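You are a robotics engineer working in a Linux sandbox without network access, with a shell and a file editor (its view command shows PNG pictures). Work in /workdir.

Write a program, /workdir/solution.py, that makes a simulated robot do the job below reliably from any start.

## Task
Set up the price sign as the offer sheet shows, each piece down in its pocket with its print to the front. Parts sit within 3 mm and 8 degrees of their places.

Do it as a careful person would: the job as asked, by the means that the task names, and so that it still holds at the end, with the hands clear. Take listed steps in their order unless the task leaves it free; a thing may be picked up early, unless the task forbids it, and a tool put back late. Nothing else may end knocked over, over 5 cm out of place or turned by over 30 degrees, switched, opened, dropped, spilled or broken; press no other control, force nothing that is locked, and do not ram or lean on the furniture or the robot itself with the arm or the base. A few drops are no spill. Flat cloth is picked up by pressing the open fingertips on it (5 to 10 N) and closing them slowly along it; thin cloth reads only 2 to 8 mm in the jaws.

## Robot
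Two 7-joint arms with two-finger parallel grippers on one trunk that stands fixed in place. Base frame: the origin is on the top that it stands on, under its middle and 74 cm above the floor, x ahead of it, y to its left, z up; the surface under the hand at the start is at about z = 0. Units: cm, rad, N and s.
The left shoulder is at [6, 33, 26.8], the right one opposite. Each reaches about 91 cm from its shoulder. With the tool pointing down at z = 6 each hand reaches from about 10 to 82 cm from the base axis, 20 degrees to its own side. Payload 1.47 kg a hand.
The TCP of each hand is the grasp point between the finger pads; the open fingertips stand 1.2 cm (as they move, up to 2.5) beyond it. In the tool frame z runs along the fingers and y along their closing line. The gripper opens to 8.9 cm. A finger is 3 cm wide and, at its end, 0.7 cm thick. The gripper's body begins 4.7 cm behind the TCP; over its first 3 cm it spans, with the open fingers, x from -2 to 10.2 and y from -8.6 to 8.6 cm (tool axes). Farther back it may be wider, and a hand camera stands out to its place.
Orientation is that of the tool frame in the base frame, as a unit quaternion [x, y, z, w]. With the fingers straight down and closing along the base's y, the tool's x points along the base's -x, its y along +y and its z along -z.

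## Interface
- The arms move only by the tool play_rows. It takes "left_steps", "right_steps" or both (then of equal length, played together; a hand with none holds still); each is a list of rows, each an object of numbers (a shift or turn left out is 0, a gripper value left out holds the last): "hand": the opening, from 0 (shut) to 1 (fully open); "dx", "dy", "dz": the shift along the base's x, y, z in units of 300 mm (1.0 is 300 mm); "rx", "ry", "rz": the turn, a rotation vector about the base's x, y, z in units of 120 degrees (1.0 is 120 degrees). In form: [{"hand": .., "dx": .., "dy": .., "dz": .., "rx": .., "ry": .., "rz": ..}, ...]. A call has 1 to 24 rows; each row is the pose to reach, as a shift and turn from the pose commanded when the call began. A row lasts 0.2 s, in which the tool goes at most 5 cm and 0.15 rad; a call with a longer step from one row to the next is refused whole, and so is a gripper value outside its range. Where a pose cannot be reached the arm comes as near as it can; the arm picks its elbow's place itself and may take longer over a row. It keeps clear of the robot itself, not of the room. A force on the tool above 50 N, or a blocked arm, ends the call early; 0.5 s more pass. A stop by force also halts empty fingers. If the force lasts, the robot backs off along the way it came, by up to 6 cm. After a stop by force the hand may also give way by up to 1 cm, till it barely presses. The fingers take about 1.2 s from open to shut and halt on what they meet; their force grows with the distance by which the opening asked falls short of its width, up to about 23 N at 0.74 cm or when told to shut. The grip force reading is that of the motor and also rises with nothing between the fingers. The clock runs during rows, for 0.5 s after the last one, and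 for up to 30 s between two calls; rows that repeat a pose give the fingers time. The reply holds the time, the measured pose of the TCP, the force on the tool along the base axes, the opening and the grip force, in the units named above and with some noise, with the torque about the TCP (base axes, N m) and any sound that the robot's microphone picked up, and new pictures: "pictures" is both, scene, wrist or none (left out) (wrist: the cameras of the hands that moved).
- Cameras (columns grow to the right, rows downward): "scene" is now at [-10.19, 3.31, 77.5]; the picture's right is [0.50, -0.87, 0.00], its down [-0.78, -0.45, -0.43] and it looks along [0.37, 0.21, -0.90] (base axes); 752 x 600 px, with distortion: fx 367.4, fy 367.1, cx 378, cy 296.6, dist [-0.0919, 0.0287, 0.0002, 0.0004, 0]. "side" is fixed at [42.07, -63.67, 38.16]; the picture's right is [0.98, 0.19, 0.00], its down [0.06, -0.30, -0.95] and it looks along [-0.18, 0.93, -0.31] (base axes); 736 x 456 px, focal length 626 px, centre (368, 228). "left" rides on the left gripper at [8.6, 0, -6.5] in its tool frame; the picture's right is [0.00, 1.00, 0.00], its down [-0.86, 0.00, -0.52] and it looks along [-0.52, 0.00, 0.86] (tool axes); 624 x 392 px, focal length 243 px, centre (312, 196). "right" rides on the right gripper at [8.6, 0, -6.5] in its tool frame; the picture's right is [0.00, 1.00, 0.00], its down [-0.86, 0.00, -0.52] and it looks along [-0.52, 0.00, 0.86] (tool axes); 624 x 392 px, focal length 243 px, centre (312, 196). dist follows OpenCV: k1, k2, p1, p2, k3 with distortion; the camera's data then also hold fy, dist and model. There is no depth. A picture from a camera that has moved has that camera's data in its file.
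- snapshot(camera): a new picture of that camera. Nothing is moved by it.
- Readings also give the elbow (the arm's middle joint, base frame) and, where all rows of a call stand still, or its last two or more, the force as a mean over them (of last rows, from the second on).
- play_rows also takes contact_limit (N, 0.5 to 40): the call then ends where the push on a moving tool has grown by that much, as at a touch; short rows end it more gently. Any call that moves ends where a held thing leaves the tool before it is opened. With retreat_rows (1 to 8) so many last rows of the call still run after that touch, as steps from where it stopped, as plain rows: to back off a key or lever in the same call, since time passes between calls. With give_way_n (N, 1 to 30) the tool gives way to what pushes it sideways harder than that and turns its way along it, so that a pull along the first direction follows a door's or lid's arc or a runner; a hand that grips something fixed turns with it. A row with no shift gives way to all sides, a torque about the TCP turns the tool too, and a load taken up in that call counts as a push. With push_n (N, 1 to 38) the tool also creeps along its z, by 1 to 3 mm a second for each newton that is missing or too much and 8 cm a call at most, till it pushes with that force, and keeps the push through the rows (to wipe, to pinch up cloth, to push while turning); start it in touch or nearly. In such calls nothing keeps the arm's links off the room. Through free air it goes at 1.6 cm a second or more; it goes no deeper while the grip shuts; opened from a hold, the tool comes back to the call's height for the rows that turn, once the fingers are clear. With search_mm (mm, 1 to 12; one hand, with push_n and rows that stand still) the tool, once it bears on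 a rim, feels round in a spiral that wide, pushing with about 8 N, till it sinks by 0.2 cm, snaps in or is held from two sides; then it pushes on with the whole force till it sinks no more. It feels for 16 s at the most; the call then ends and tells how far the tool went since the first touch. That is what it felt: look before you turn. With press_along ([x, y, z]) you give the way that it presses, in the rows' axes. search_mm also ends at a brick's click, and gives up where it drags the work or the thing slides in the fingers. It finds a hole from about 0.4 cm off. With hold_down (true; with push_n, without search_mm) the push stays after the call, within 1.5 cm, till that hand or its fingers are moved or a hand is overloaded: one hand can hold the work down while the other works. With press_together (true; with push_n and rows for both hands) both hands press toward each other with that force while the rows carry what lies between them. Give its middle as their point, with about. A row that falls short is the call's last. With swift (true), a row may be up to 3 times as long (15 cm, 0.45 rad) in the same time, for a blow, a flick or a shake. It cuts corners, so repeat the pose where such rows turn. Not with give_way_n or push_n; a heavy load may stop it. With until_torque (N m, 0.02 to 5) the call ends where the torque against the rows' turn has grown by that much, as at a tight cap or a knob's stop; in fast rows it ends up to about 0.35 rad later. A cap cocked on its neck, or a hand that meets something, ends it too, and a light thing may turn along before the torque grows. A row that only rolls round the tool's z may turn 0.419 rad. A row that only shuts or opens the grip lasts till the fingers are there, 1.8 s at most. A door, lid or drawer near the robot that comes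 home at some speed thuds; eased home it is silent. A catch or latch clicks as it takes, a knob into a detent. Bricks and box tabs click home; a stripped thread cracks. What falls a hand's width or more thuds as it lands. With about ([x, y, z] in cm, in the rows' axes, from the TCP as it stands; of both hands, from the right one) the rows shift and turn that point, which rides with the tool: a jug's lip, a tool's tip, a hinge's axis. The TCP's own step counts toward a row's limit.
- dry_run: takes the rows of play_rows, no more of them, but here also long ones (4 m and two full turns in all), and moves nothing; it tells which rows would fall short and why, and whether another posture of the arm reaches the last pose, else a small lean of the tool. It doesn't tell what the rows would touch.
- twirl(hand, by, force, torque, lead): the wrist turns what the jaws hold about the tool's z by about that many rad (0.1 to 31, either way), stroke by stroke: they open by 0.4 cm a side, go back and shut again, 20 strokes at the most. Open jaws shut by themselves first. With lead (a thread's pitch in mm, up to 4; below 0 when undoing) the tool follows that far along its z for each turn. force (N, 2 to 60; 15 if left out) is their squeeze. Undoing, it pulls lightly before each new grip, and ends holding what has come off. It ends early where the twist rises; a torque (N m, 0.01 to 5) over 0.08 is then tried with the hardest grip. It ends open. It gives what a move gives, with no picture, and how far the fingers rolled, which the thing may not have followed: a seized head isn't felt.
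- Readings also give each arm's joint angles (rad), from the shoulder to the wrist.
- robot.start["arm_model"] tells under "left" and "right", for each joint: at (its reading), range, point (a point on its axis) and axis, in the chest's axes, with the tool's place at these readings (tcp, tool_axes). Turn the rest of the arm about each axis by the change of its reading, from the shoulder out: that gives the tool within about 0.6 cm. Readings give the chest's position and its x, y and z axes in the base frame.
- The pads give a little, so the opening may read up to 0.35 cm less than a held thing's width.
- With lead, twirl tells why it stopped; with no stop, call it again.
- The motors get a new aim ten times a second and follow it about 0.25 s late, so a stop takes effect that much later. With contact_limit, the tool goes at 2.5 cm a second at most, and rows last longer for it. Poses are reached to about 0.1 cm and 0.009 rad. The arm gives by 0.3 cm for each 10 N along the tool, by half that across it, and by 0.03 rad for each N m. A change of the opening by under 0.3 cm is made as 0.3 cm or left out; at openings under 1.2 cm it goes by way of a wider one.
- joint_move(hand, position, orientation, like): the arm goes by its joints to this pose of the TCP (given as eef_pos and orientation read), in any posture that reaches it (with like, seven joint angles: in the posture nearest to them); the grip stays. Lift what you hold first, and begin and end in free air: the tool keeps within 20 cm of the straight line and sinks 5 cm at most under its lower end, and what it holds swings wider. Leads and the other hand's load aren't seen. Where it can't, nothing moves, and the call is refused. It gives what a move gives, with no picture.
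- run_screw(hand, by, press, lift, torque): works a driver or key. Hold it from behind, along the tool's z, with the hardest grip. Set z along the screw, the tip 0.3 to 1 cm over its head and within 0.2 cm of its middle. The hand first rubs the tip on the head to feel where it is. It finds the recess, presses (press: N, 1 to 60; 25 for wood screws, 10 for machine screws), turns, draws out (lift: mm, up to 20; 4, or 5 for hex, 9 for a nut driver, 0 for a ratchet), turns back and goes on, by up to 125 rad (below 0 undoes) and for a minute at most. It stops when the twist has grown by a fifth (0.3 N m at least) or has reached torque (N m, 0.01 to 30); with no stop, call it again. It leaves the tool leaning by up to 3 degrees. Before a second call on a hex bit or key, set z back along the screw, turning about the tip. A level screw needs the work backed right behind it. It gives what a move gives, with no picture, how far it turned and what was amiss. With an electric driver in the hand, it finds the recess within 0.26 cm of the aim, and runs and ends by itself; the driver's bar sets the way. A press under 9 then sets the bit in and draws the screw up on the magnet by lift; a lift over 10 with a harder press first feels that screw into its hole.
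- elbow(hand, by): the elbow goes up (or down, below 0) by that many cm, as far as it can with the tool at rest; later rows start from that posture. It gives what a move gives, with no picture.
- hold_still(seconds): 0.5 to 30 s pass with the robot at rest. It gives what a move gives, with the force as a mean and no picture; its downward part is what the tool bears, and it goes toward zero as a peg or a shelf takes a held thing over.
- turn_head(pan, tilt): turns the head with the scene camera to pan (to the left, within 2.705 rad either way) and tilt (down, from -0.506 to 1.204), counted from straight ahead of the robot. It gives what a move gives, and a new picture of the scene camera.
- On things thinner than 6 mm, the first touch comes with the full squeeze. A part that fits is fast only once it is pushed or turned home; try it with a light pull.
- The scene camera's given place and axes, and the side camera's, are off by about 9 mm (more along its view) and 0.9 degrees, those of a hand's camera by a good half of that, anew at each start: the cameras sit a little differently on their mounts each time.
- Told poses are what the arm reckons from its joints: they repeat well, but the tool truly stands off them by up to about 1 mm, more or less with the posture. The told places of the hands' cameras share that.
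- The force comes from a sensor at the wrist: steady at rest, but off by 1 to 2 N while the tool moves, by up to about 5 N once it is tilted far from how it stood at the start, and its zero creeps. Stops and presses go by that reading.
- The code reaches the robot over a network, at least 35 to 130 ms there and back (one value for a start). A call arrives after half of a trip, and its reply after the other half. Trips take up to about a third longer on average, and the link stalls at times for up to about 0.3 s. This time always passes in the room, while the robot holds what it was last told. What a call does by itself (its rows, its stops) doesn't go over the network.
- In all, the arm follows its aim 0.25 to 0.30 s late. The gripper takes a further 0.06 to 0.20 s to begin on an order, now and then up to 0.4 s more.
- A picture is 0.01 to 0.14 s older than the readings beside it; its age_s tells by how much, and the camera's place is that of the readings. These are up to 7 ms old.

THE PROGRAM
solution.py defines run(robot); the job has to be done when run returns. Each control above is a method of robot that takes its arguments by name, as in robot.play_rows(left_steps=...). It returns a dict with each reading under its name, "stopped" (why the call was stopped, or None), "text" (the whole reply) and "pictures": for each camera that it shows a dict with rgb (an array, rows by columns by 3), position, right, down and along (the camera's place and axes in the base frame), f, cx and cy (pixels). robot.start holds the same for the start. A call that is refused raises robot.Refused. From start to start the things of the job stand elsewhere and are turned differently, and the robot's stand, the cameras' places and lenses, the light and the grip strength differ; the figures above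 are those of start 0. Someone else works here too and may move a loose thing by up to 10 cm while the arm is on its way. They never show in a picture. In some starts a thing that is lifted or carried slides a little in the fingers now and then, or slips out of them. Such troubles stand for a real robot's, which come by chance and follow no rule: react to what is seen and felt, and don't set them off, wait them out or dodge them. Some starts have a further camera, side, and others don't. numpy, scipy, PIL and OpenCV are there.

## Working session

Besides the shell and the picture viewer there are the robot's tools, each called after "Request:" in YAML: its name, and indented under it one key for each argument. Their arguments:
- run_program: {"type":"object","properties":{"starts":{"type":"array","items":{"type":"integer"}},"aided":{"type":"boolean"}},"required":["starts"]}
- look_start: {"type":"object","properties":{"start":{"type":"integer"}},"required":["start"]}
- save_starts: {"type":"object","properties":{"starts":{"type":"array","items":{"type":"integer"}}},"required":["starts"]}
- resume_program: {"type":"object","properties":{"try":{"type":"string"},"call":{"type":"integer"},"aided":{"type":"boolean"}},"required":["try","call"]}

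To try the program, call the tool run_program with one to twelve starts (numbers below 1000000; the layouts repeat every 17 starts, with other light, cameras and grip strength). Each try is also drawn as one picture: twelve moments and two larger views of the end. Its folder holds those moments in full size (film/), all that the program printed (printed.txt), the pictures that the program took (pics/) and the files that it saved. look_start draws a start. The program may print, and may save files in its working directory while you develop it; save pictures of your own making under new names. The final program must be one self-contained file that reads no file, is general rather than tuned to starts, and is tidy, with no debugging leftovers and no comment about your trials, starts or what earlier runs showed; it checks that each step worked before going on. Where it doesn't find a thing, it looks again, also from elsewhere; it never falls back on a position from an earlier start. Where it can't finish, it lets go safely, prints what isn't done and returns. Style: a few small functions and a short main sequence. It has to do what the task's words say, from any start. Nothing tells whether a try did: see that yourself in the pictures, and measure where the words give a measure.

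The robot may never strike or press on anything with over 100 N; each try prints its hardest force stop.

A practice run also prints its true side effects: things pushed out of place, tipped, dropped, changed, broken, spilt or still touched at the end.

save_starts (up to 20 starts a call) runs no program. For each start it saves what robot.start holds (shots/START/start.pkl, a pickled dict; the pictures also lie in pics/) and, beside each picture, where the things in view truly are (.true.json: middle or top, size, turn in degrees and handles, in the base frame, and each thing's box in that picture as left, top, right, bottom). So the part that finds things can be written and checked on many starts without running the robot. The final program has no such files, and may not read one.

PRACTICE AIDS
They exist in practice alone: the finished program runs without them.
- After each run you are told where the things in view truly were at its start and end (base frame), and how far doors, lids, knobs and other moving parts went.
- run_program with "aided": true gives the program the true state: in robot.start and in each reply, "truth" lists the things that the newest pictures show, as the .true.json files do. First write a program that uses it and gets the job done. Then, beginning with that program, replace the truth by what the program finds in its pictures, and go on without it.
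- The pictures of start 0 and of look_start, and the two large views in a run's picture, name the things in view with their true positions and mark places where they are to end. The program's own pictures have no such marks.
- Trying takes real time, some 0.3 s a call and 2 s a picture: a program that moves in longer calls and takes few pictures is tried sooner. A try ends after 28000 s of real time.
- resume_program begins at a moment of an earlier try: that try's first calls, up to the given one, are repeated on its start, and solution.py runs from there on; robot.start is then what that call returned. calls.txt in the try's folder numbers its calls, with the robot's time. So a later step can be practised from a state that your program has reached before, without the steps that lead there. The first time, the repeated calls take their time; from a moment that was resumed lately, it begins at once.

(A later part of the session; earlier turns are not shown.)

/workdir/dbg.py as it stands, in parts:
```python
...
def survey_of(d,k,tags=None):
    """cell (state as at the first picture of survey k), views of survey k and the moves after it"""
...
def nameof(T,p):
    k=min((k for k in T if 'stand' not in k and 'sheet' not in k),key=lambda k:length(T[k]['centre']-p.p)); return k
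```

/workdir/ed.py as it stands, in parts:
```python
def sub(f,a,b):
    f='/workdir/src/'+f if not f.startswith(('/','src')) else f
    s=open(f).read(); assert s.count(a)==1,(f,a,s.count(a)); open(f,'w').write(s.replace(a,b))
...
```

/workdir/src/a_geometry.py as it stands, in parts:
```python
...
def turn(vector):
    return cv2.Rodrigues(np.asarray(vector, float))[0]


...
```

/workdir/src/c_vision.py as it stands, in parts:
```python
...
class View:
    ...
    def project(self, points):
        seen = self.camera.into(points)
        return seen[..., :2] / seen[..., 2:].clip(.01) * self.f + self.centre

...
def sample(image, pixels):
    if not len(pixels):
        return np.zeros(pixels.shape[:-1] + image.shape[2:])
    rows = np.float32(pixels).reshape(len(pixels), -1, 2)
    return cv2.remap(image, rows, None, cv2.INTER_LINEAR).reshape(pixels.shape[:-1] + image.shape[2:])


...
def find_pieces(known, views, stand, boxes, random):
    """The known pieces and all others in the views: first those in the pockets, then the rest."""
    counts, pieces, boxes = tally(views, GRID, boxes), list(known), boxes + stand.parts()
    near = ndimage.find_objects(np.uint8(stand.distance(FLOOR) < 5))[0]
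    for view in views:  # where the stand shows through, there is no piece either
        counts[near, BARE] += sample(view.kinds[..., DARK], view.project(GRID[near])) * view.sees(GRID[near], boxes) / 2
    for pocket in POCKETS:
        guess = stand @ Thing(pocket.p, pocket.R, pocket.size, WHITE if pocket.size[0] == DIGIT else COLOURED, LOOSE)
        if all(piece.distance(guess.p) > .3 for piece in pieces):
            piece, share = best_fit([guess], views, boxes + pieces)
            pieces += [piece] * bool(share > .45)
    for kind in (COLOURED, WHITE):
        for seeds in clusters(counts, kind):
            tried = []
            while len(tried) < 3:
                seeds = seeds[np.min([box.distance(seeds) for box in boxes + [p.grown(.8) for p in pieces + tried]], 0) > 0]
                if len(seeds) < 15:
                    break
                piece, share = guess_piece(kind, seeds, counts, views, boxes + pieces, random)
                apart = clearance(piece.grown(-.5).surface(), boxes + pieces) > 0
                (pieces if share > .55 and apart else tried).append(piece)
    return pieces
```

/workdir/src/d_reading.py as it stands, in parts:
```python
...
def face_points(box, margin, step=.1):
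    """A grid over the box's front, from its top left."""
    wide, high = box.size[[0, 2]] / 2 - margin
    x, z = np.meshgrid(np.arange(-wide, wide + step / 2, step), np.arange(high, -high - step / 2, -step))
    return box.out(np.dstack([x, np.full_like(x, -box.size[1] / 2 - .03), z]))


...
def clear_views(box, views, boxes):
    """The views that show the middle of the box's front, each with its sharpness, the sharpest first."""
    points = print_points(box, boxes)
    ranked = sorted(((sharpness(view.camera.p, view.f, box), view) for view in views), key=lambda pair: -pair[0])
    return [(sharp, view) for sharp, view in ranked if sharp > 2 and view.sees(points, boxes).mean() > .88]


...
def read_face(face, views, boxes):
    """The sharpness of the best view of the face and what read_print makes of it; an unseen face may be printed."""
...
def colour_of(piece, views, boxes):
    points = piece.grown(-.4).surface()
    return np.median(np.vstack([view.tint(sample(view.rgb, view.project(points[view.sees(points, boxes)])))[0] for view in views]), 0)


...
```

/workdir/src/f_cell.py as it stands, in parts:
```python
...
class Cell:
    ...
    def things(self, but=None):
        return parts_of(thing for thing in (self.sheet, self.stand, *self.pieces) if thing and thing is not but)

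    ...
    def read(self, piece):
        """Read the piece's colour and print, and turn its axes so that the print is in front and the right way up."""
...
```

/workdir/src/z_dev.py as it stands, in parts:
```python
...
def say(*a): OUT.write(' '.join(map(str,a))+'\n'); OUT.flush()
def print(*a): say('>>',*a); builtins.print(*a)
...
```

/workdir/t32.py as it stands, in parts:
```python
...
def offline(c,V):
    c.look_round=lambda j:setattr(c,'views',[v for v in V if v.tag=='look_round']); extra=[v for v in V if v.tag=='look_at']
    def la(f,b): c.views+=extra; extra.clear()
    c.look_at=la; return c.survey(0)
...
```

```bash
cd /workdir; cat src/f_cell.py src/g_work.py src/z_dev.py; cat t32.py
```

```text
# ---------------------------------------------------------------- the work cell

# Where the left hand looks from: TCP, heading and lean in degrees. The right hand takes the mirror images.
SURVEY = [((47, 53, 33), -120, 0), ((46, 42, 33), -150, 20), ((50, 28, 38), 165, 5), ((33, 30, 33), 150, 10),
          ((37, 20, 33), 0, 35), ((15, 5, 33), 30, -5), ((12, 57, 33), -60, 10)]
UNSEEN = [TABLE.shifted(Z * 18), Box((90, 0, 0), size=(64, 300, 58))]  # kept clear of until the table is surveyed


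def fences(table):
    """Boxes for what may stand behind the table and beside it."""
    beside = [Box(table.p + Y * side * (table.size[1] / 2 + 64), size=(300, 100, 56)) for side in (-1, 1)]
    return beside + [Box(table.p + X * (table.size[0] / 2 + 54), size=(100, 300, 300))]


class Cell:
    """Both arms and what is known of the things on the table."""

    def __init__(self, robot):
        self.arms = [Arm(robot, name) for name in ("left", "right")]
        self.random = np.random.default_rng(0)
        self.posts = POST + self.arms[0].column + self.arms[1].column
        self.table, self.sheet, self.stand, self.pieces, self.views = None, None, None, [], []
        self.fences = UNSEEN
        self.homes, self.stopovers = [], []  # where the pieces stood at first, and where pieces have been set aside

    def other(self, arm):
        return self.arms[arm is self.arms[0]]

    def things(self, but=None):
        return parts_of(thing for thing in (self.sheet, self.stand, *self.pieces) if thing and thing is not but)

    def has_set_aside(self, piece):
        return any(length(piece.p - stopover.p) < 2 for stopover in self.stopovers)

    def obstacles(self, arm, but=None):
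        """What the arm has to keep clear of while the other one is parked."""
        return [TABLE] + self.posts + self.things(but) + self.other(arm).boxes(PARKED, WIDE) + self.fences

    def park(self, arm):
        other = self.other(arm)
        if abs(arm.joints - PARKED).max() > .2 and not arm.travel(
                arm.forward(PARKED)[0], PARKED, self.obstacles(arm) + other.boxes(other.joints, other.opening)):
            raise Trouble(f"the {arm.name} arm finds no way to park")

    def go(self, arm, goal, postures=None):
        """Bring the arm's empty hand to the goal; tells whether it could."""
        boxes = self.obstacles(arm)
        if clearance(goal.out(hand_points(arm.opening)), boxes) < 1:
            return False
        for q in itertools.islice(postures or arm.postures(goal, boxes), 2):
            self.park(self.other(arm))
            if arm.travel(goal, q, boxes):
                return True
        return False

    def look(self, arm):
        picture, other = arm.robot.snapshot(camera=arm.name)["pictures"][arm.name], self.other(arm)
        blinds = self.posts + other.boxes(other.joints, other.opening) + arm.boxes(arm.joints, WIDE)[:5]
        return View(arm, picture, blinds + [arm.pose @ box for box in fingers(arm.opening)])

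    def look_round(self, jitter):
        """Take new pictures all round with both hands; with jitter, from somewhat different places."""
        self.views = []
        for arm in self.arms:
            arm.grip(WIDE)
            for place, heading, lean in SURVEY:
                shift, spin = self.random.uniform(-1, 1, 3) * (4, 4, 0), self.random.uniform(-20, 20)
                R = tool_axes(np.radians(heading * arm.side + spin * jitter), np.radians(lean))
                if self.go(arm, Box(np.array(place) * (1, arm.side, 1) + shift * jitter, R)):
                    self.views.append(self.look(arm))
            views = [view for view in self.views if view.arm is arm]
            if len(views) < 3:
                raise Trouble(f"the {arm.name} hand cannot get a view of the table")
            arm.table_colour = table_colour(views)

    def look_at(self, face, boxes):
        """Take a picture of the face from the best place within reach that the boxes leave a view from, if there is one."""
        arms = sorted(self.arms, key=lambda arm: length(arm.base - face.p))
        points, places = print_points(face, boxes), []
        for heading, lean, distance in itertools.product(np.radians(range(0, 360, 15)), np.radians((40, 25, 10, -5)), (17, 22, 28)):
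            R = tool_axes(heading, lean)
            eye = face.p - R @ CAMERA.R @ (0, -.22, .975) * distance
            sharp = sharpness(eye, self.views[0].f, face)
            goal = Box(eye - R @ CAMERA.p, R)
            if (sharp > SHARP + .3 and min(length(view.camera.p - eye) for view in self.views) > 4
                    and clearance(goal.out(hand_points(WIDE)), self.posts + boxes) > 2.5):
                places.append((min(sharp, 6) + distance / 40 + sharp / 20, eye, goal))
        for _, eye, goal in sorted(places, key=lambda place: -place[0]):
            for arm in arms if hidden(eye, points, self.posts + boxes).mean() < .05 else []:
                if length(goal.p - arm.base) < 65 and self.go(arm, goal):
                    self.views.append(self.look(arm))
                    return

    def read(self, piece):
        """Read the piece's colour and print, and turn its axes so that the print is in front and the right way up."""
        boxes = self.things(piece)
        piece.colour = colour_of(piece, self.views, boxes)
        piece.R = piece.R @ turn(Y * np.pi * (piece.R[2, 2] < 0))
        faces = [replace(piece, R=piece.R @ turn(Z * angle)) for angle in (0, np.pi)]
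        for face in sorted(faces, key=lambda face: -read_face(face, self.views, boxes)[1]):
            if read_face(face, self.views, boxes)[0] < SHARP:
                self.look_at(face, boxes)
            sharp, contrast, glyph, rise = read_face(face, self.views, boxes)
            if sharp > SHARP - 1 and contrast > .3 and glyph is not None:
                piece.R, piece.glyph = (face.R, glyph) if rise > 0 else (face.R @ turn(Y * np.pi), glyph[::-1, ::-1])
                return

    def survey(self, jitter):
        """Find everything anew and read the pieces that are not where they were; gives what the sheet wants in each pocket."""
        self.look_round(jitter)
        self.table, self.sheet = find_table(self.views), find_sheet(self.views)
        sheet = self.sheet.parts()
        self.stand = find_stand(self.stand, self.views, sheet, self.arms)
        known = still_there([piece for piece in self.pieces if piece.glyph is not None], self.views, sheet + self.stand.parts())
        self.pieces = find_pieces(known, self.views, self.stand, sheet + self.posts, self.random)
        self.fences = fences(self.table)
        for _ in range(2):
            for piece in [piece for piece in self.pieces if piece.glyph is None]:
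                self.read(piece)
            fit([self.stand, *self.pieces], self.views, sheet, NEAR[1:], self.arms)
        return read_sheet(self.sheet, self.stand, self.views, self.things(self.sheet))

    def confirm(self, view, thing):
        """Make sure that the view shows the thing where it should be, and no piece near it gone."""
        share, count = support(thing, [view], self.things(thing))
        if count > 8 and share < (.2 if thing is self.stand else .45):
            raise Trouble(f"{'the stand' if thing is self.stand else 'a piece'} is not where it should be")
        if any(is_gone(piece, view, self.things(piece)) for piece in self.pieces):
            raise Trouble("a piece has been moved")


# ---------------------------------------------------------------- moving a piece

SHORT = .5  # a piece that comes to bear farther above its place than this is not down


def holds(arm, grasp):
    return abs(arm.opening - grasp.width) < .4


def take(cell, arm, piece, grasp):
    """Look at the piece from close by, come down over it and grip it."""
    arm.grip(grasp.opening)
    arm.move([over(piece @ grasp.meet, piece, 2.3)])
    view, surveyed = cell.look(arm), replace(piece)
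    fit([piece], cell.views + [view], cell.things(piece))
    cell.confirm(view, piece)
    if piece.off(surveyed)[0] > .7:
        raise Trouble("a piece has been shifted")
    pick = piece @ grasp.meet
    arm.move([over(pick, piece, 1), pick], 1, contact_limit=6)
    arm.grip(0)
    if not holds(arm, grasp):
        arm.grip(grasp.opening)
        raise Trouble("the fingers did not close on the piece")


def lower(arm, place, force):
    """Come down to the pose, or until the held piece bears with that force; tells whether it got there."""
    arm.follow([place.shifted(Z * 2), place.shifted(Z * -.1)], .3, contact_limit=force)
    if arm.opening < THICK / 2:
        raise Trouble("the piece has slipped out")
    return arm.pose.p[2] < place.p[2] + SHORT


def insert(cell, arm, place):
    """Set the held piece into its pocket; if it bears too early, feel whether it is on the rim or between the walls."""
    cell.confirm(cell.look(arm), cell.stand)
    if not lower(arm, place, 13):
        felt = arm.follow([arm.pose], push_n=10, search_mm=3.5, press_along=[0, 0, -1]) or ""
        if arm.pose.p[2] > place.p[2] + SHORT and "two sides" not in felt:
            raise Trouble("a piece does not go down into its pocket")


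def carry(cell, arm, piece, grasp, path, goal):
    """Carry the held piece along the path and set it down at the goal, or else back where it was."""
    pick, place, origin = arm.pose, goal @ grasp.hold, replace(piece)
    try:
        arm.move(path)
        piece.p, piece.R = goal.p + Z * ABOVE, goal.R
        if cell.stand.distance(goal.p * (1, 1, 0)) < 0:
            insert(cell, arm, place)
            piece.p, piece.freedom = goal.p, LOOSE
        else:
            lower(arm, place, 5)
            piece.p, piece.freedom = goal.p, RESTING
    except Trouble:
        piece.p, piece.R = origin.p, origin.R
        if holds(arm, grasp):
            reached = np.argmin([sum(arm.pose.off(pose)) for pose in path])
            arm.move(path[reached::-1])
            lower(arm, pick, 5)
        raise


def transfer(cell, piece, goals, variety):
    """Move the piece to the first of the goals that there is a way to; gives that goal, or None."""
    grasps = sorted(grasps_of(piece), key=lambda grasp: grasp.cost + cell.random.uniform(0, variety))
    planner = Planner(piece, grasps, {arm: cell.obstacles(arm, piece) for arm in cell.arms}, cell.things(piece))
    for goal in goals:
        for arm, grasp, q, path in itertools.islice(planner.plans(goal), 6):
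            pick, place = piece @ grasp.meet, goal @ grasp.hold
            if cell.go(arm, over(pick, piece, 8), [q]) and arm.reaches([pick, *path, place]):
                glyph, piece.glyph = piece.glyph, None  # unless all goes well, it has to be found and read anew
                try:
                    take(cell, arm, piece, grasp)
                    carry(cell, arm, piece, grasp, path, goal)
                finally:
                    arm.grip(max(arm.opening, grasp.width + 1))
                    arm.move([arm.pose.shifted(Z * (height(piece) + 5))])
                cell.confirm(cell.look(arm), piece)
                piece.glyph = glyph
                return goal
    return None


def stopovers(cell, piece, keep_clear):
    """Poses on free parts of the table: upright, else on end as a step toward that, else as the piece lies."""
    up, spots = upward(piece), np.mgrid[22:44:7, -56:57:7, :1].reshape(3, -1).T
    tops = [Z] * bool(piece.glyph is not None or not up[1]) + [X, -X] * bool(up[1] or up[2] < 0) + [up] * bool(up[2] < 1)
    room = np.min([box.distance(spots) for box in cell.things() + cell.posts + [keep_clear.grown(8)]], 0) - piece.size[0] / 2
    spots = spots[(room > 5) & (abs(spots - cell.table.p) < cell.table.size / 2 - 15)[:, 1]]
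    nearest = sorted(spots, key=lambda spot: length(spot - piece.p) + length(spot - cell.stand.p) / 2)[:4]
    for top, spot, yaw in itertools.product(tops, nearest, np.radians((0, 90, -90, 180))):
        stance = turn(np.cross(top, Z) * np.pi / 2 + Y * np.pi * (top[2] < 0))
        pose = Box(spot, turn(Z * yaw) @ cell.stand.R @ stance, piece.size)
        yield pose.shifted(Z * height(pose) / 2)


def bring(cell, piece, goal, variety):
    """Move the piece to the goal, or else set it or what is in its way aside; tells whether it got there."""
    others = [other for other in cell.pieces if other is not piece]
    in_the_way = [other for other in others if clearance(other.surface(), [goal]) < .2]
    if not in_the_way and piece.glyph is not None and transfer(cell, piece, [goal], variety):
        return True
    ready = piece.glyph is not None and upward(piece)[2] > 0 and cell.has_set_aside(piece)
    hemmed = goal if ready else piece
    neighbours = sorted(others, key=lambda other: clearance(other.surface(), [hemmed.shifted(Z * 3)], 9))[:3]
    for mover in in_the_way or [piece] * (not ready) + neighbours:
        stopover = transfer(cell, mover, stopovers(cell, mover, goal if mover is piece else piece), variety)
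        if stopover:
            cell.stopovers.append(stopover)
            return False
    raise Trouble("there is no way to take a piece")


# ---------------------------------------------------------------- the job

SURVEYS, TRIES = 30, 9  # the most in all, and the most for each piece


def is_seated(piece, pocket):
    if piece is None or piece.glyph is None:
        return False
    distance, angle = piece.off(pocket)
    return distance < .35 and angle < np.radians(8)


def is_upset(cell, piece, home):
    """Whether a spare piece has been knocked over, spun round or set aside; one that someone else has moved is left alone."""
    distance, angle = piece.off(home)
    spun = distance < 3 and angle > np.radians(25) and piece.glyph is not None and home.glyph is not None
    return spun or upward(piece)[2] < 1 or cell.has_set_aside(piece)


def open_jobs(cell, wanted):
    """The piece and its goal for each thing still to do: the pockets from the lowest row up, then the spare pieces."""
    cell.homes = cell.homes or [replace(piece) for piece in cell.pieces]
    chosen = match(wanted, cell.pieces)
    spares = match(cell.homes, [piece for piece in cell.pieces if piece not in chosen])
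    jobs = {f"filling pocket {number} from the lower left": (piece, pocket)
            for number, (piece, pocket) in enumerate(zip(chosen, wanted), 1) if not is_seated(piece, pocket)}
    return jobs | {f"putting back the spare piece at {home.p[:2].round()}": (piece, home)
                   for piece, home in zip(spares, cell.homes) if piece and is_upset(cell, piece, home)}


def work(cell, jobs, tries):
    """Do the jobs in turn until one of them calls for a new survey."""
    for name, (piece, goal) in jobs.items():
        if tries[name] < TRIES:
            tries[name] += 1
            if piece is None:
                raise Trouble(f"no piece is to be seen for {name}")
            if not bring(cell, piece, goal, variety=.1 * (tries[name] - 1)):
                return


def run(robot):
    cell, tries, jobs = Cell(robot), collections.Counter(), {"surveying the table": None}
    for survey in range(SURVEYS):
        try:
            jobs = open_jobs(cell, cell.survey(jitter=survey > 0))
            if all(tries[name] >= TRIES for name in jobs):
                break
            work(cell, jobs, tries)
        except Trouble as trouble:
            print(f"Looking again, as {trouble}.")
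    for arm in cell.arms:
        with contextlib.suppress(Trouble):
            cell.park(arm)
    print(f"Not done: {'; '.join(jobs)}." if jobs else "The sign is set up.")

# ---- dev harness
import pickle,time,traceback,sys,builtins
LOG=[]; OUT=open('out.txt','w'); TRUTH={}; NOW=[0]; SURV=[0]
def say(*a): OUT.write(' '.join(map(str,a))+'\n'); OUT.flush()
def print(*a): say('>>',*a); builtins.print(*a)
np.set_printoptions(suppress=True,linewidth=200,precision=2)
class Spy:
    def __init__(s,robot): s.robot=robot; s.start=robot.start; s.Refused=robot.Refused; s.n=0
    def __getattr__(s,k):
        f=getattr(s.robot,k)
        def g(**kw):
            s.n+=1
            try: r=f(**kw)
            except s.robot.Refused as e:
                say('   REFUSED',k,np.array(kw.get('position',0)),np.array(kw.get('like',0)),str(e)[:150]); raise
            for t in r.get('truth') or []: TRUTH[t['name']]=t
            NOW[0]=r.get('t',NOW[0])
            if r.get('stopped'): say('   STOPPED',k,'call',s.n,'t',NOW[0],r['stopped'][:90])
            if 'search_mm' in kw: say('   SEARCH',r['text'][:400].replace('\n',' '))
            if k=='dry_run' and 'fall short' in r['text']: say('   SHORT',r['text'][:200].replace('\n',' '))
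            if k=='snapshot': s.last=r
            return r
        return g
def dump(b): return None if b is None else dict(p=b.p,R=b.R,size=b.size,kind=b.kind,free=b.freedom,glyph=b.glyph,colour=b.colour)
_look=Cell.look
def look(self,arm):
    v=_look(self,arm); r=arm.robot.last; pic=dict(r['pictures'][arm.name]); pic['rgb']=cv2.imencode('.png',pic['rgb'][:,:,::-1])[1]
    LOG.append(dict(tag=sys._getframe(1).f_code.co_name,survey=SURV[0],arm=arm.name,pic=pic,tool=(arm.pose.p,arm.pose.R),w=arm.opening,q=arm.joints,oq=self.other(arm).joints,truth=r.get('truth'),t=arm.reading['t'],mount=arm.mount.copy(),blinds=[(b.p,b.R,b.size) for b in v.blinds],
      pieces=[dump(p) for p in self.pieces],stand=dump(self.stand),sheet=dump(self.sheet)))
    return v
Cell.look=look
def nameof(p):
    ks=[k for k in TRUTH if TRUTH[k]['size'][2]<6 or 'plate' in k or 'block' in k or 'header' in k]
    if not ks: return str(p.p[:2].round()),0
    k=min(ks,key=lambda k:length(TRUTH[k]['centre']-p.p)); return k.replace('number ','').split()[0],length(TRUTH[k]['centre']-p.p)
_survey=Cell.survey
def survey(self,jitter):
    SURV[0]+=1; t0=time.process_time(); say('SURVEY',SURV[0],'call',self.arms[0].robot.n,'t',NOW[0]); W=_survey(self,jitter)
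    ch=match(W,self.pieces); odd=[]
    for p in self.pieces:
        k,e=nameof(p); i=ch.index(p) if p in ch else None
        if e>.2 or p.glyph is None or upward(p)[2]<1 or (i is not None and mismatch(p,W[i])>.15) or (i is not None and .2<p.off(W[i])[0]<3) or (i is not None and p.off(W[i])[0]<3 and p.off(W[i])[1]>.09):
            odd.append('%s err %.2f up %s%s%s'%(k,e,upward(p).astype(int),' UNREAD'*(p.glyph is None),'' if i is None else ' ->%d mis %.2f off %.2f %.0fdeg'%(i+1,mismatch(p,W[i]),p.off(W[i])[0],np.degrees(p.off(W[i])[1]))))
    say('  views',len(self.views),'pieces',len(self.pieces),'cpu %.0f'%(time.process_time()-t0),'call',self.arms[0].robot.n,'chosen',' '.join(nameof(p)[0] if p else 'NONE' for p in ch) if TRUTH else sum(p is not None for p in ch),'|',' | '.join(odd))
    return W
Cell.survey=survey
_carry=carry
def carry(cell,arm,piece,grasp,path,goal):
    say(' carry',nameof(piece)[0],arm.name[0],'up',upward(piece).astype(int),'>',upward(goal).astype(int),goal.p.round(1),'w',grasp.width,'lean %d roll %d'%tuple(np.degrees(grasp.style[4:])),'cost %.1f'%grasp.cost,'call',arm.robot.n,'t',NOW[0])
    _carry(cell,arm,piece,grasp,path,goal); r=arm.pose.p-(goal@grasp.hold).p
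    if abs(r).max()>.15: say('   residual',r,arm.read('force'))
_run=run
def run(robot):
    robot=Spy(robot)
    try: _run(robot)
    except Exception: say(traceback.format_exc()); print('EXCEPTION')
    finally: say('END t',NOW[0],'cpu',round(time.process_time())); pickle.dump(dict(log=LOG,start={k:v for k,v in robot.start.items() if k!='pictures'}),open('log.pkl','wb'))
# offline survey (no robot moves) on logged surveys; 'fresh' = no carry-over
from dbg import *
def offline(c,V):
    c.look_round=lambda j:setattr(c,'views',[v for v in V if v.tag=='look_round']); extra=[v for v in V if v.tag=='look_at']
    def la(f,b): c.views+=extra; extra.clear()
    c.look_at=la; return c.survey(0)
def report(c,W,T):
    ch=match(W,c.pieces); o=[]
    for p in c.pieces:
        k=nameof(T,p); e=length(T[k]['centre']-p.p); i=ch.index(p) if p in ch else None; off=p.off(W[i]) if i is not None else (9,0)
        if e>.25 or p.glyph is None or upward(p)[2]<1 or (i is not None and mismatch(p,W[i])>.15) or (off[0]<3 and (off[0]>.2 or off[1]>.08)):
            o.append('%s e%.2f up%s%s%s'%(k.replace('number ','')[:5],e,upward(p).astype(int),' UNREAD'*(p.glyph is None),'' if i is None else ' mis %.2f off %.2f/%.0f'%(mismatch(p,W[i]),off[0],np.degrees(off[1]))))
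    return '%d st %.2f %s | %s'%(len(c.pieces),c.stand.off(thing(T,'price sign stand'))[0],''.join(nameof(T,p).replace('number ','')[:2] if p else '--' for p in ch),' | '.join(o))
if __name__=='__main__':
  for a in sys.argv[2:]:
    r,k=a.split(':'); d=glob.glob('runs/'+r.replace('_','_start'))[0]; c,V=survey_of(d,k,['look_round','look_at']); t0=time.time()
    if sys.argv[1]=='fresh': c.pieces=[]; c.stand=None
    try: W=offline(c,V); print(a,'%.0fs'%(time.time()-t0),report(c,W,V[-1].T),flush=True)
    except Trouble as e: print(a,e)
```

```bash
cd /workdir; sed -i 's/counts\[near, BARE\] +=/counts[near][..., BARE] +=/' src/c_vision.py; cat lib.py dbg.py ed.py build.sh; export OMP_NUM_THREADS=1; (timeout 550 python3 t32.py fresh 009_0:1 009_0:2 009_0:7 009_6:1 009_6:5 009_6:11 009_6:17 009_9:2 009_9:3 > /tmp/a.txt 2>&1 &  timeout 550 python3 t32.py fresh 009_5:1 009_5:2 009_5:6 009_5:8 009_5:10 009_5:15 009_5:23 009_5:29 009_9:8 > /tmp/b.txt 2>&1; wait); tail -n 20 /tmp/a.txt /tmp/b.txt
```

```text
import glob,pickle,json,time,sys
exec(''.join(open(f).read() for f in sorted(glob.glob('/workdir/src/[a-y]*.py'))))
from mont import mont
np.set_printoptions(suppress=True,linewidth=200,precision=2)
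class Fake:
    class Refused(Exception): pass
    def __init__(s,start): s.start=start
def truth_of(n):
    T={}
    for f in glob.glob(f'/workdir/shots/{n}/pics/*.true.json'):
        for t in json.load(open(f))['things']: T[t['name']]=t
    return T
def tbox(t):
    b=Box(t['centre'],turn(Z*np.radians(t['yaw'])),t['size'])
    if 'stand' in t['name'] or 'sheet' in t['name']: b.p[2]=0
    return b
def start_of(n): return pickle.load(open(f'/workdir/shots/{n}/start.pkl','rb'))
from lib import *
def setq(a,q,w=8.89,tool=None):
    t=Box(*tool) if tool else a.forward(q)[0]; a.reading={a.name+'_joint angles':q,a.name+'_eef_pos':t.p,a.name+'_orientation':Rotation.from_matrix(t.R).as_quat(),a.name+'_grip_width':w}
def draw(view,things,boxes,reach=.4,s=2):
    im=cv2.resize(np.uint8(view.rgb[:,:,::-1]),None,fx=s,fy=s,interpolation=cv2.INTER_CUBIC)
    for t in things:
        P,g,off,sure=view.outline(t,boxes+parts_of(o for o in things if o is not t),reach)
        if not len(P): continue
        uv=view.project(P); uv2=view.project(P+g/length(g)[:,None]**2*off[:,None])
        for a,b,w in zip(uv,uv2,sure):
            a=tuple(np.int32((a+.5)*s)); b=tuple(np.int32((b+.5)*s))
            if w>.1: cv2.line(im,a,b,(0,int(255*w),255-int(255*w)),1)
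            cv2.circle(im,a,1,(0,255,255) if w>.1 else (255,0,255),-1)
    return im
def kinds(view,boxes):
    k=view.kinds; im=k[...,0:1]*np.array([255,255,255])+k[...,1:2]*np.array([0,0,255])+k[...,3:]*np.array([200,120,0])
    m=view.over_table(boxes)[...,None]; return np.uint8(im*(.5+.5*m)+(1-m)*np.array([0,60,0]))
def oldviews(d):
    from dev import loadlog
    L=loadlog(d); r=Fake(L['start']); arms=[Arm(r,n) for n in('left','right')]; T={}; views=[]
    for t in L['start']['truth']: T[t['name']]=t
    for e in L['log']:
        if e['tag']!='survey': continue
        for t in e['truth']: T[t['name']]=t
        a=arms[e['arm']=='right']; setq(a,e['q'],e['w'],e['tool'])
        views.append(View(a,e['pic'],POST+arms[0].column+arms[1].column+a.links()[:-1]+[a.pose@f for f in fingers(e['w'])]))
    return arms,views,T,L
def newviews(d,tags=None):
    from dev import loadlog
    L=loadlog(d); r=Fake(L['start']); c=Cell(r); T={}; views=[]
    for t in L['start'].get('truth') or []: T[t['name']]=t
    for e in L['log']:
        if tags and e['tag'] not in tags: continue
        if e['tag'] in('look_round','look_at'):
            for t in e['truth'] or []: T.setdefault(t['name'],t)
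        a=c.arms[e['arm']=='right']; setq(a,e['q'],e['w'],e['tool'])
        v=View(a,e['pic'],[Box(*b) for b in e['blinds']]); v.e=e; views.append(v)
    for a in c.arms: a.table_colour=table_colour([v for v in views if v.arm is a][:7])
    return c,views,T,L
def undump(d,**kw): return None if d is None else Thing(d['p'],d['R'],d['size'],d['kind'],d['free'],colour=d['colour'],glyph=d['glyph'],**kw)
def thing(T,k):
    b=tbox(T[k]); return Thing(b.p,b.R,b.size,WHITE if 'number' in k else COLOURED)
def survey_of(d,k,tags=None):
    """cell (state as at the first picture of survey k), views of survey k and the moves after it"""
    L=pickle.load(open(f'{d}/s/{k}.pkl','rb')); c=Cell(Fake(L['start'])); views=[]
    for e in L['log']:
        if tags and e['tag'] not in tags: continue
        e['pic']['rgb']=cv2.imdecode(e['pic']['rgb'],1)[:,:,::-1].copy()
        a=c.arms[e['arm']=='right']; setq(a,e['q'],e['w'],e['tool'])
        v=View(a,e['pic'],[Box(*b) for b in e['blinds']]); v.e=e; v.tool=a.pose; v.T=e['T']; v.tag=e['tag']; views.append(v)
    for a in c.arms:
        own=[v for v in views if v.arm is a and v.tag=='look_round']
        if own: a.table_colour=table_colour(own); a.mount=own[0].e['mount']
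    state(c,views[0]); return c,views
def state(c,v):
    e=v.e; c.pieces=[undump(p) for p in e['pieces']]; c.stand=undump(e['stand'],shape=TIERS+RIMS); c.sheet=undump(e['sheet'],shape=SHEET); v.arm.mount=e['mount']
def nameof(T,p):
    k=min((k for k in T if 'stand' not in k and 'sheet' not in k),key=lambda k:length(T[k]['centre']-p.p)); return k
def sub(f,a,b):
    f='/workdir/src/'+f if not f.startswith(('/','src')) else f
    s=open(f).read(); assert s.count(a)==1,(f,a,s.count(a)); open(f,'w').write(s.replace(a,b))
def between(f,a,b,new):
    f='/workdir/src/'+f if not f.startswith(('/','src')) else f
    s=open(f).read(); i=s.index(a); j=s.index(b,i) if b else len(s); open(f,'w').write(s[:i]+new+s[j:])
#!/bin/bash
cd /workdir; if [ "$1" = dev ]; then cat src/[a-y]*.py src/z_dev.py > solution.py; else cat src/[a-y]*.py > solution.py; fi; python3 -m py_compile solution.py && wc -l solution.py
==> /tmp/a.txt <==
009_0:1 23s 13 st 0.10 jufoseficotweizeof | 
009_0:2 22s 13 st 0.02 jufoseficotweizeof | juice e0.11 up[0 0 1] UNREAD mis 0.30 off 0.12/1 | four  e0.11 up[0 0 1] UNREAD mis 0.30 off 0.17/3 | seven e0.05 up[0 0 1] UNREAD mis 0.30 off 0.06/1 | five  e0.07 up[0 0 1] UNREAD mis 0.30 off 0.03/1 | cola  e0.08 up[0 0 1] UNREAD mis 0.30 off 0.12/1 | two b e0.04 up[0 0 1] UNREAD mis 0.30 off 0.05/1 | offer e0.10 up[0 0 1] mis 0.16 off 0.13/1 | tea p e0.07 up[0 0 1] UNREAD | water e0.04 up[0 0 1] UNREAD | three e0.04 up[0 0 1] UNREAD | one b e0.03 up[0 0 1] UNREAD
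009_0:7 17s 13 st 0.07 jufoseficotweizeof | juice e0.11 up[0 0 1] UNREAD mis 0.30 off 0.14/0 | four  e0.10 up[0 0 1] UNREAD mis 0.30 off 0.20/2 | seven e0.07 up[0 0 1] UNREAD mis 0.30 off 0.10/1 | five  e0.11 up[0 0 1] UNREAD mis 0.30 off 0.07/1 | cola  e0.12 up[0 0 1] UNREAD mis 0.30 off 0.16/2 | eight e0.09 up[0 0 1] mis 0.19 off 0.10/2 | tea p e0.08 up[0 0 1] UNREAD | water e0.06 up[0 0 1] UNREAD | three e0.06 up[0 0 1] UNREAD | one b e0.04 up[0 0 1] UNREAD
009_6:1 23s 13 st 0.05 jufoseficotweizeof | offer e0.17 up[0 0 1] UNREAD mis 0.30 off 11.38/7 | zero  e0.16 up[0 0 1] mis 0.17 off 32.41/79
009_6:5 21s 13 st 0.05 jufoseficotweizeof | offer e0.17 up[0 0 1] UNREAD mis 0.30 off 11.37/173 | zero  e0.20 up[ 0  0 -1] mis 0.04 off 32.46/180
009_6:11 21s 13 st 0.08 jufoseficotwei--of | offer e0.18 up[0 0 1] UNREAD mis 0.30 off 11.39/7 | zero  e0.19 up[ 0  0 -1]
009_6:17 25s 13 st 0.09 jufoseficotweizeof | offer e0.19 up[0 0 1] UNREAD mis 0.30 off 11.39/173
009_9:2 21s 13 st 0.09 jufoseficotweizeof | four  e0.07 up[0 0 1] mis 0.05 off 0.56/19
009_9:3 22s 13 st 0.12 jufoseficotweizeof | juice e0.08 up[0 0 1] UNREAD mis 0.30 off 0.12/0 | four  e0.13 up[0 0 1] UNREAD mis 0.30 off 0.01/1 | seven e0.10 up[0 0 1] UNREAD mis 0.30 off 0.06/2 | five  e0.08 up[0 0 1] UNREAD mis 0.30 off 0.04/1 | cola  e0.03 up[0 0 1] mis 0.18 off 0.12/1 | tea p e0.06 up[0 0 1] UNREAD | water e0.06 up[0 0 1] UNREAD | three e0.06 up[0 0 1] UNREAD | one b e0.07 up[0 0 1] UNREAD

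==> /tmp/b.txt <==
009_5:1 19s 13 st 0.03 jufoseficotweizeof | 
009_5:2 23s 13 st 0.01 jufoseficotweizeof | offer e0.12 up[0 0 1] mis 0.17 off 29.66/88 | eight e0.06 up[0 0 1] mis 0.16 off 21.75/98
009_5:6 28s 13 st 0.08 jufoseficotweizeof | four  e0.13 up[0 0 1] mis 0.16 off 0.08/1
009_5:8 29s 13 st 0.07 jufoseficotweizeof | five  e0.07 up[0 0 1] UNREAD mis 0.30 off 17.76/150
009_5:10 23s 13 st 0.06 jufoseficotweizeof | four  e0.12 up[0 0 1] mis 0.25 off 0.08/1 | five  e0.12 up[1 0 0] mis 0.04 off 9.48/110
009_5:15 29s 13 st 0.07 jufoseficotweizeof | five  e0.05 up[0 1 0] UNREAD mis 0.30 off 9.60/134
009_5:23 29s 13 st 0.09 jufoseficotweizeof | five  e0.04 up[0 1 0] UNREAD mis 0.30 off 9.55/134
009_5:29 30s 13 st 0.11 jufoseficotweizeof | five  e0.06 up[0 1 0] UNREAD mis 0.30 off 9.57/134
009_9:8 19s 13 st 0.16 jufoseficotweizeof | juice e0.10 up[0 0 1] UNREAD mis 0.30 off 0.16/0 | four  e0.13 up[0 0 1] UNREAD mis 0.30 off 0.06/1 | seven e0.11 up[0 0 1] mis 0.18 off 0.05/1 | five  e0.10 up[0 0 1] UNREAD mis 0.30 off 0.08/0 | cola  e0.09 up[0 0 1] mis 0.21 off 0.14/1 | offer e0.11 up[0 0 1] mis 0.16 off 0.20/2 | water e0.08 up[0 0 1] UNREAD | tea p e0.08 up[0 0 1] UNREAD | three e0.05 up[0 0 1] UNREAD | one b e0.06 up[0 0 1] UNREAD
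```

```bash
cd /workdir; export OMP_NUM_THREADS=1; cat > t33.py <<'E'
from t32 import *
ims=[]
for a in ['009_6:1','009_6:5','009_6:11','009_6:17']:
    r,k=a.split(':'); d=glob.glob('runs/'+r.replace('_','_start'))[0]; c,V=survey_of(d,k,['look_round','look_at']); c.pieces=[]; c.stand=None
    W=offline(c,V); T=V[-1].T
    p=[p for p in c.pieces if 'zero' in nameof(T,p)][0]; t=T[nameof(T,p)]
    print(a,p.p,t['centre'],t['size'],t['yaw'],p.R[2],p.freedom.diagonal())
    boxes=c.things(p)
    for ang in (0,np.pi):
        f=replace(p,R=p.R@turn(Z*ang)); s,con,g,rise=read_face(f,c.views,boxes); print('  ',round(s,1),round(con,2),g is not None,rise)
        for sh,v in clear_views(f,c.views,boxes)[:1]:
            ims.append(cv2.resize(np.uint8(sample(v.rgb,v.project(face_points(f,-.5)))[...,::-1]),None,fx=3,fy=3))
cv2.imwrite('/tmp/z.png',np.hstack(ims))
E
timeout 500 python3 t33.py
```

```text
009_6:1 [  2.76 -12.28   2.4 ] [2.9, -12.2, 2.4] [3.2, 1.4, 4.8] -170.0 [0. 0. 1.] [1.  1.  0.  0.  0.  0.3]
   7.5 0.87 True 4.5
   2.3 0.04 False 0
009_6:5 [  2.73 -12.31   2.4 ] [2.9, -12.2, 2.4] [3.2, 1.4, 4.8] -170.0 [-0.  0. -1.] [1.  1.  0.  0.  0.  0.3]
   7.2 0.88 True -4.5
   2.2 0.05 False 0
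009_6:11 [  2.74 -12.29   2.4 ] [2.9, -12.2, 2.4] [3.2, 1.4, 4.8] -170.0 [-0.  0. -1.] [1.  1.  0.  0.  0.  0.3]
   7.5 0.9 True -4.5
   8.8 0.15 False 0
009_6:17 [  2.7  -12.33   2.4 ] [2.9, -12.2, 2.4] [3.2, 1.4, 4.8] -170.0 [0. 0. 1.] [1.  1.  0.  0.  0.  0.3]
   7.3 0.9 True 4.5
   2.3 0.04 False 0
```

View /tmp/z.png

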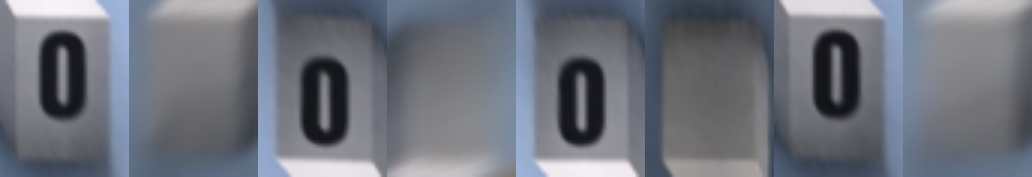

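```bash
cd /workdir; export OMP_NUM_THREADS=1; python3 - <<'E'
from ed import *
sub('f_cell.py','''        for _ in range(2):
            for piece in [piece for piece in self.pieces if piece.glyph is None]:
                self.read(piece)
''','''        for _ in range(2):
            for piece in self.pieces[len(known):]:
                self.read(piece)
''')
sub('f_cell.py','''        piece.colour = colour_of(piece, self.views, boxes)
''','''        piece.colour, piece.glyph = colour_of(piece, self.views, boxes), None
''')
sub('f_cell.py','''                piece.R, piece.glyph = (face.R, glyph) if rise > 0 else (face.R @ turn(Y * np.pi), glyph[::-1, ::-1])
''','''                upright = rise + 1.5 * face.R[2, 2] > 0
                piece.R, piece.glyph = (face.R, glyph) if upright else (face.R @ turn(Y * np.pi), glyph[::-1, ::-1])
''')
sub('z_dev.py',"say('   SEARCH',r['text'][:400].replace('\\n',' '))","say('   SEARCH',(r['stopped'] or '')[:200])")
E
(timeout 550 python3 t32.py fresh 009_6:5 009_6:11 009_5:6 009_5:10 009_9:2 > /tmp/a.txt 2>&1 &  timeout 550 python3 t32.py keep 009_5:2 009_5:6 009_5:8 009_5:10 009_5:15 009_0:2 009_9:2 009_9:3 009_6:5 > /tmp/b.txt 2>&1; wait); tail -n 20 /tmp/a.txt /tmp/b.txt; grep -h SEARCH runs/009_start0/out.txt | head -2
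```

```text
==> /tmp/a.txt <==
009_6:5 22s 13 st 0.05 jufoseficotweizeof | offer e0.17 up[0 0 1] UNREAD mis 0.30 off 11.37/173
009_6:11 21s 13 st 0.08 jufoseficotweizeof | offer e0.18 up[0 0 1] UNREAD mis 0.30 off 11.39/7
009_5:6 29s 13 st 0.08 jufoseficotweizeof | 
009_5:10 22s 13 st 0.06 jufoseficotweizeof | five  e0.12 up[1 0 0] mis 0.05 off 9.48/110
009_9:2 22s 13 st 0.09 jufoseficotweizeof | four  e0.07 up[0 0 1] mis 0.02 off 0.56/19

==> /tmp/b.txt <==
009_5:2 21s 13 st 0.01 jufoseficotweizeof | eight e0.06 up[0 0 1] mis 0.16 off 21.75/98
009_5:6 26s 13 st 0.08 jufoseficotweizeof | 
009_5:8 24s 13 st 0.07 jufoseficotweizeof | four  e0.11 up[0 0 1] mis 0.15 off 0.12/1 | five  e0.07 up[0 0 1] UNREAD mis 0.30 off 17.76/150
009_5:10 20s 13 st 0.06 jufoseficotweizeof | five  e0.12 up[1 0 0] mis 0.06 off 9.48/110
009_5:15 26s 13 st 0.07 jufoseficotweizeof | five  e0.05 up[0 1 0] UNREAD mis 0.30 off 9.60/134
009_0:2 20s 13 st 0.03 jufoseficotweizeof | 
009_9:2 19s 13 st 0.09 jufoseficotweizeof | eight e0.02 up[0 0 1] mis 0.17 off 14.38/109 | four  e0.07 up[0 0 1] mis 0.02 off 0.56/19
009_9:3 19s 13 st 0.13 jufoseficotweizeof | 
009_6:5 19s 13 st 0.05 jufoseficotweizeof | offer e0.18 up[0 0 1] UNREAD mis 0.30 off 11.37/173
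   SEARCH t: 182.3 left_eef_pos: [26.77, 20.14, 6.74] left_orientation: [0.706, 0.708, 0.002, 0.009] left_force: [-1.5, -5.9, 7.6] left_mean force: [-0.44, -0.39, 7.45] left_ft_torque: [-0.17, 0.08, 0.07] left_grip_width: 1.4 left_finger_force: 23.5 left_joint angles: [0.3, -0.52, 0.34, 3.032, 0.295, 0.606, 1.929] left_elbow: [-4.3, 34.42, 54.7] right_eef_pos: [8.04, -61.17, 35.0] right_orientation: [0.733,
   SEARCH t: 209.8 left_eef_pos: [26.92, 14.74, 6.69] left_orientation: [0.706, 0.708, 0.002, 0.001] left_force: [-0.3, -0.2, 0.5] left_mean force: [-2.52, -0.73, 6.66] left_ft_torque: [0.02, 0.0, 0.0] left_grip_width: 1.4 left_finger_force: 22.6 left_joint angles: [0.346, -0.363, 0.438, 2.909, 0.272, 0.578, 2.103] left_elbow: [-0.39, 32.9, 55.92] right_eef_pos: [8.05, -61.17, 35.0] right_orientation: [0.73
```

```bash
cd /workdir; python3 - <<'E'
from ed import *
sub('z_dev.py',"            if 'search_mm' in kw: say('   SEARCH',(r['stopped'] or '')[:200])\n","")
sub('z_dev.py',"r['stopped'][:90])","r['stopped'][:150 if 'search_mm' in kw else 70])")
sub('z_dev.py',"_run=run\n","_run=run\nSURVEYS=12\n")
E
./build.sh dev
```

```text
1257 solution.py
```

Request:
run_program:
  starts: [5,6,10,11]
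  aided: true

```text
start 5: the program ran to its end; ended at 1600 s after 743 calls; force stops 0; side effects: none; picture: runs/010_start5/film.png
truly, at the start (base frame, cm): offer header middle [43.8, 32.5, 2.4], turned -178.0 degrees; cola plate middle [49.1, 23.8, 2.4], turned -60.0 degrees; number two block middle [20.2, -7.6, 2.4], turned -122.0 degrees; number eight block middle [14.3, -11.4, 2.4], turned 9.0 degrees; number zero block middle [40.4, -32.1, 2.4], turned -107.0 degrees; juice plate middle [37.9, 37.1, 2.4], turned 17.0 degrees; number four block middle [43.3, -5.5, 2.4], turned 81.0 degrees; number seven block middle [45.1, 2.4, 2.4], turned 106.0 degrees; number five block middle [15.4, -17.9, 2.4], turned 117.0 degrees; price sign stand middle [32.0, 5.3, 5.5], turned -90.0 degrees; water plate middle [32.5, 26.5, 2.4], turned -85.0 degrees; number one block middle [31.2, -29.5, 2.4], turned -93.0 degrees; offer sheet middle [65.6, 0.6, 13.3], turned -88.0 degrees; number three block middle [23.0, -22.0, 2.4], turned -90.0 degrees; tea plate middle [23.2, 40.5, 2.4], turned -83.0 degrees
truly, at the end (base frame, cm): offer header middle [40.3, 9.9, 2.5], turned -90.0 degrees; cola plate middle [32.0, 12.3, 8.2], turned -90.0 degrees; number two block middle [32.0, 5.0, 8.2], turned -90.0 degrees; number eight block middle [32.0, -0.2, 8.2], turned -90.0 degrees; number zero block middle [32.1, -4.4, 8.2], turned -90.0 degrees; juice plate middle [27.0, 12.2, 4.0], turned -90.0 degrees; number four block middle [27.0, 4.9, 4.0], turned -90.0 degrees; number seven block middle [27.0, -0.2, 4.0], turned -90.0 degrees; number five block middle [27.0, -4.5, 4.0], turned -90.0 degrees; tea plate middle [23.2, 40.5, 2.4], turned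 -83.0 degrees
Looking again, as the left arm was stopped: stopped in row 23 (left hand): the held thing left the tool; the commanded pose is now the measured one.
Looking again, as no piece is to be seen for filling pocket 9 from the lower left.
Looking again, as no piece is to be seen for filling pocket 9 from the lower left.
Looking again, as the right arm was stopped: stopped in row 17 (right hand): the held thing left the tool; the commanded pose is now the measured one.
Not done: filling pocket 9 from the lower left.

start 6: the program ran to its end; ended at 1204 s after 647 calls; force stops 0; side effects: none; picture: runs/010_start6/film.png
truly, at the start (base frame, cm): offer header middle [42.4, 11.5, 2.4], turned -83.0 degrees; cola plate middle [42.9, 40.9, 2.4], turned 129.0 degrees; number two block middle [45.4, -3.6, 2.4], turned -2.0 degrees; number eight block middle [20.8, -8.9, 2.4], turned -104.0 degrees; number zero block middle [2.9, -12.2, 2.4], turned -170.0 degrees; juice plate middle [35.0, 54.5, 2.4], turned 15.0 degrees; number four block middle [44.8, -8.9, 2.4], turned -91.0 degrees; number seven block middle [54.7, -13.3, 2.4], turned 134.0 degrees; number five block middle [36.1, -33.8, 2.4], turned -69.0 degrees; price sign stand middle [32.0, 10.3, 5.5], turned -90.0 degrees; number one block middle [31.2, -24.5, 2.4], turned -93.0 degrees; offer sheet middle [59.3, 19.3, 13.3], turned -91.0 degrees; number three block middle [23.0, -17.0, 2.4], turned -90.0 degrees; water plate middle [32.5, 31.5, 2.4], turned -85.0 degrees
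truly, at the end (base frame, cm): offer header middle [43.0, -35.0, 8.5], turned 0.0 degrees; cola plate middle [32.0, 17.4, 8.2], turned -90.0 degrees; number two block middle [32.0, 10.1, 8.2], turned -90.0 degrees; number eight block middle [31.9, 4.8, 8.2], turned -90.0 degrees; number zero block middle [31.9, 0.6, 8.2], turned -90.0 degrees; juice plate middle [27.0, 17.3, 4.0], turned -90.0 degrees; number four block middle [27.0, 10.1, 4.0], turned -90.0 degrees; number seven block middle [27.0, 4.8, 4.0], turned -90.0 degrees; number five block middle [27.0, 0.7, 4.0], turned -90.0 degrees; tea plate middle [23.2, 45.5, 2.4], turned -83.0 degrees
Looking again, as the left arm was stopped: stopped in row 21 (left hand): the held thing left the tool; the commanded pose is now the measured one.
Looking again, as the right arm was stopped: stopped in row 15 (right hand): the held thing left the tool; the commanded pose is now the measured one.
Looking again, as the right arm was stopped: stopped in row 6 (right hand): the held thing left the tool; the commanded pose is now the measured one.
Looking again, as a piece is not where it should be.
Looking again, as a piece is not where it should be.
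Looking again, as no piece is to be seen for filling pocket 9 from the lower left.
Looking again, as no piece is to be seen for filling pocket 9 from the lower left.
Looking again, as no piece is to be seen for filling pocket 9 from the lower left.
Not done: filling pocket 9 from the lower left.

start 10: the program ran to its end; ended at 456 s after 236 calls; force stops 0; side effects: none; picture: runs/010_start10/film.png
truly, at the start (base frame, cm): offer header middle [48.5, -4.9, 2.4], turned 78.0 degrees; cola plate middle [19.2, 13.6, 2.4], turned 108.0 degrees; number two block middle [6.0, -6.8, 2.4], turned -95.0 degrees; number eight block middle [27.7, -27.9, 2.4], turned 113.0 degrees; number zero block middle [12.9, -12.3, 2.4], turned -174.0 degrees; juice plate middle [53.2, 11.0, 2.4], turned 73.0 degrees; number four block middle [24.4, -20.6, 2.4], turned 81.0 degrees; number seven block middle [49.7, -27.0, 2.4], turned -18.0 degrees; number five block middle [44.4, -22.5, 2.4], turned 149.0 degrees; number one block middle [31.2, -39.5, 2.4], turned -93.0 degrees; offer sheet middle [67.8, 2.7, 13.3], turned -86.0 degrees; price sign stand middle [32.0, -4.7, 5.5], turned -90.0 degrees; number three block middle [23.0, -32.0, 2.4], turned -90.0 degrees; water plate middle [32.5, 16.5, 2.4], turned -85.0 degrees
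truly, at the end (base frame, cm): offer header middle [37.1, -4.7, 12.4], turned -90.0 degrees; cola plate middle [32.0, 2.3, 8.2], turned -90.0 degrees; number two block middle [32.1, -5.0, 8.2], turned -90.0 degrees; number eight block middle [32.0, -10.2, 8.2], turned -90.0 degrees; number zero block middle [32.0, -14.4, 8.2], turned -89.0 degrees; juice plate middle [27.0, 2.3, 4.0], turned -90.0 degrees; number four block middle [27.0, -5.0, 4.0], turned -89.0 degrees; number seven block middle [27.0, -10.2, 4.0], turned -90.0 degrees; number five block middle [27.1, -14.4, 4.0], turned -90.0 degrees
The sign is set up.

start 11: the program ran to its end; ended at 1187 s after 604 calls; force stops 1, the hardest at 80 N; side effects: none; picture: runs/010_start11/film.png
truly, at the start (base frame, cm): offer header middle [38.3, 25.7, 2.4], turned 27.0 degrees; cola plate middle [42.3, 8.5, 2.4], turned 96.0 degrees; number two block middle [0.2, -23.2, 2.4], turned 178.0 degrees; number eight block middle [44.8, -28.9, 2.4], turned 30.0 degrees; number zero block middle [27.6, -31.9, 2.4], turned -177.0 degrees; juice plate middle [43.9, -2.9, 2.4], turned -110.0 degrees; number four block middle [35.9, -48.5, 2.4], turned -20.0 degrees; number seven block middle [42.3, -18.5, 2.4], turned 61.0 degrees; number five block middle [9.0, -50.7, 2.4], turned -126.0 degrees; number one block middle [26.2, -49.5, 2.4], turned -93.0 degrees; offer sheet middle [60.0, -21.9, 13.3], turned -95.0 degrees; number three block middle [18.0, -42.0, 2.4], turned -90.0 degrees; price sign stand middle [27.0, -14.7, 5.5], turned -90.0 degrees; water plate middle [27.5, 6.5, 2.4], turned -85.0 degrees
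truly, at the end (base frame, cm): offer header middle [41.3, 17.6, 0.7], turned 122.0 degrees; cola plate middle [27.2, -7.7, 8.2], turned -90.0 degrees; number two block middle [27.1, -15.1, 8.2], turned -90.0 degrees; number eight block middle [27.1, -20.3, 8.2], turned -90.0 degrees; number zero block middle [27.1, -24.5, 8.2], turned -90.0 degrees; juice plate middle [22.2, -7.7, 4.0], turned -90.0 degrees; number four block middle [22.1, -15.0, 4.0], turned -90.0 degrees; number seven block middle [22.1, -20.3, 4.0], turned -90.0 degrees; number five block middle [22.1, -24.5, 4.0], turned -90.0 degrees; number three block middle [18.0, -42.0, 2.4], turned -90.0 degrees; number one block middle [26.2, -49.5, 2.4], turned -93.0 degrees
Looking again, as a piece does not go down into its pocket.
Looking again, as the left arm was stopped: stopped in row 19 (left hand): the held thing left the tool; the commanded pose is now the measured one.
Looking again, as the right arm was stopped: stopped in row 4 (right hand): the held thing left the tool; the commanded pose is now the measured one.
Looking again, as there is no way to take a piece.
Looking again, as there is no way to take a piece.
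Looking again, as there is no way to take a piece.
Looking again, as there is no way to take a piece.
Looking again, as there is no way to take a piece.
Looking again, as there is no way to take a piece.
Looking again, as the right arm was stopped: stopped (right hand): the force on the tool passed its limit at 80 N (the readings are from after the stop); the commanded pose is now the measured one.
Not done: filling pocket 9 from the lower left; putting back the spare piece at [27.  6.].
```

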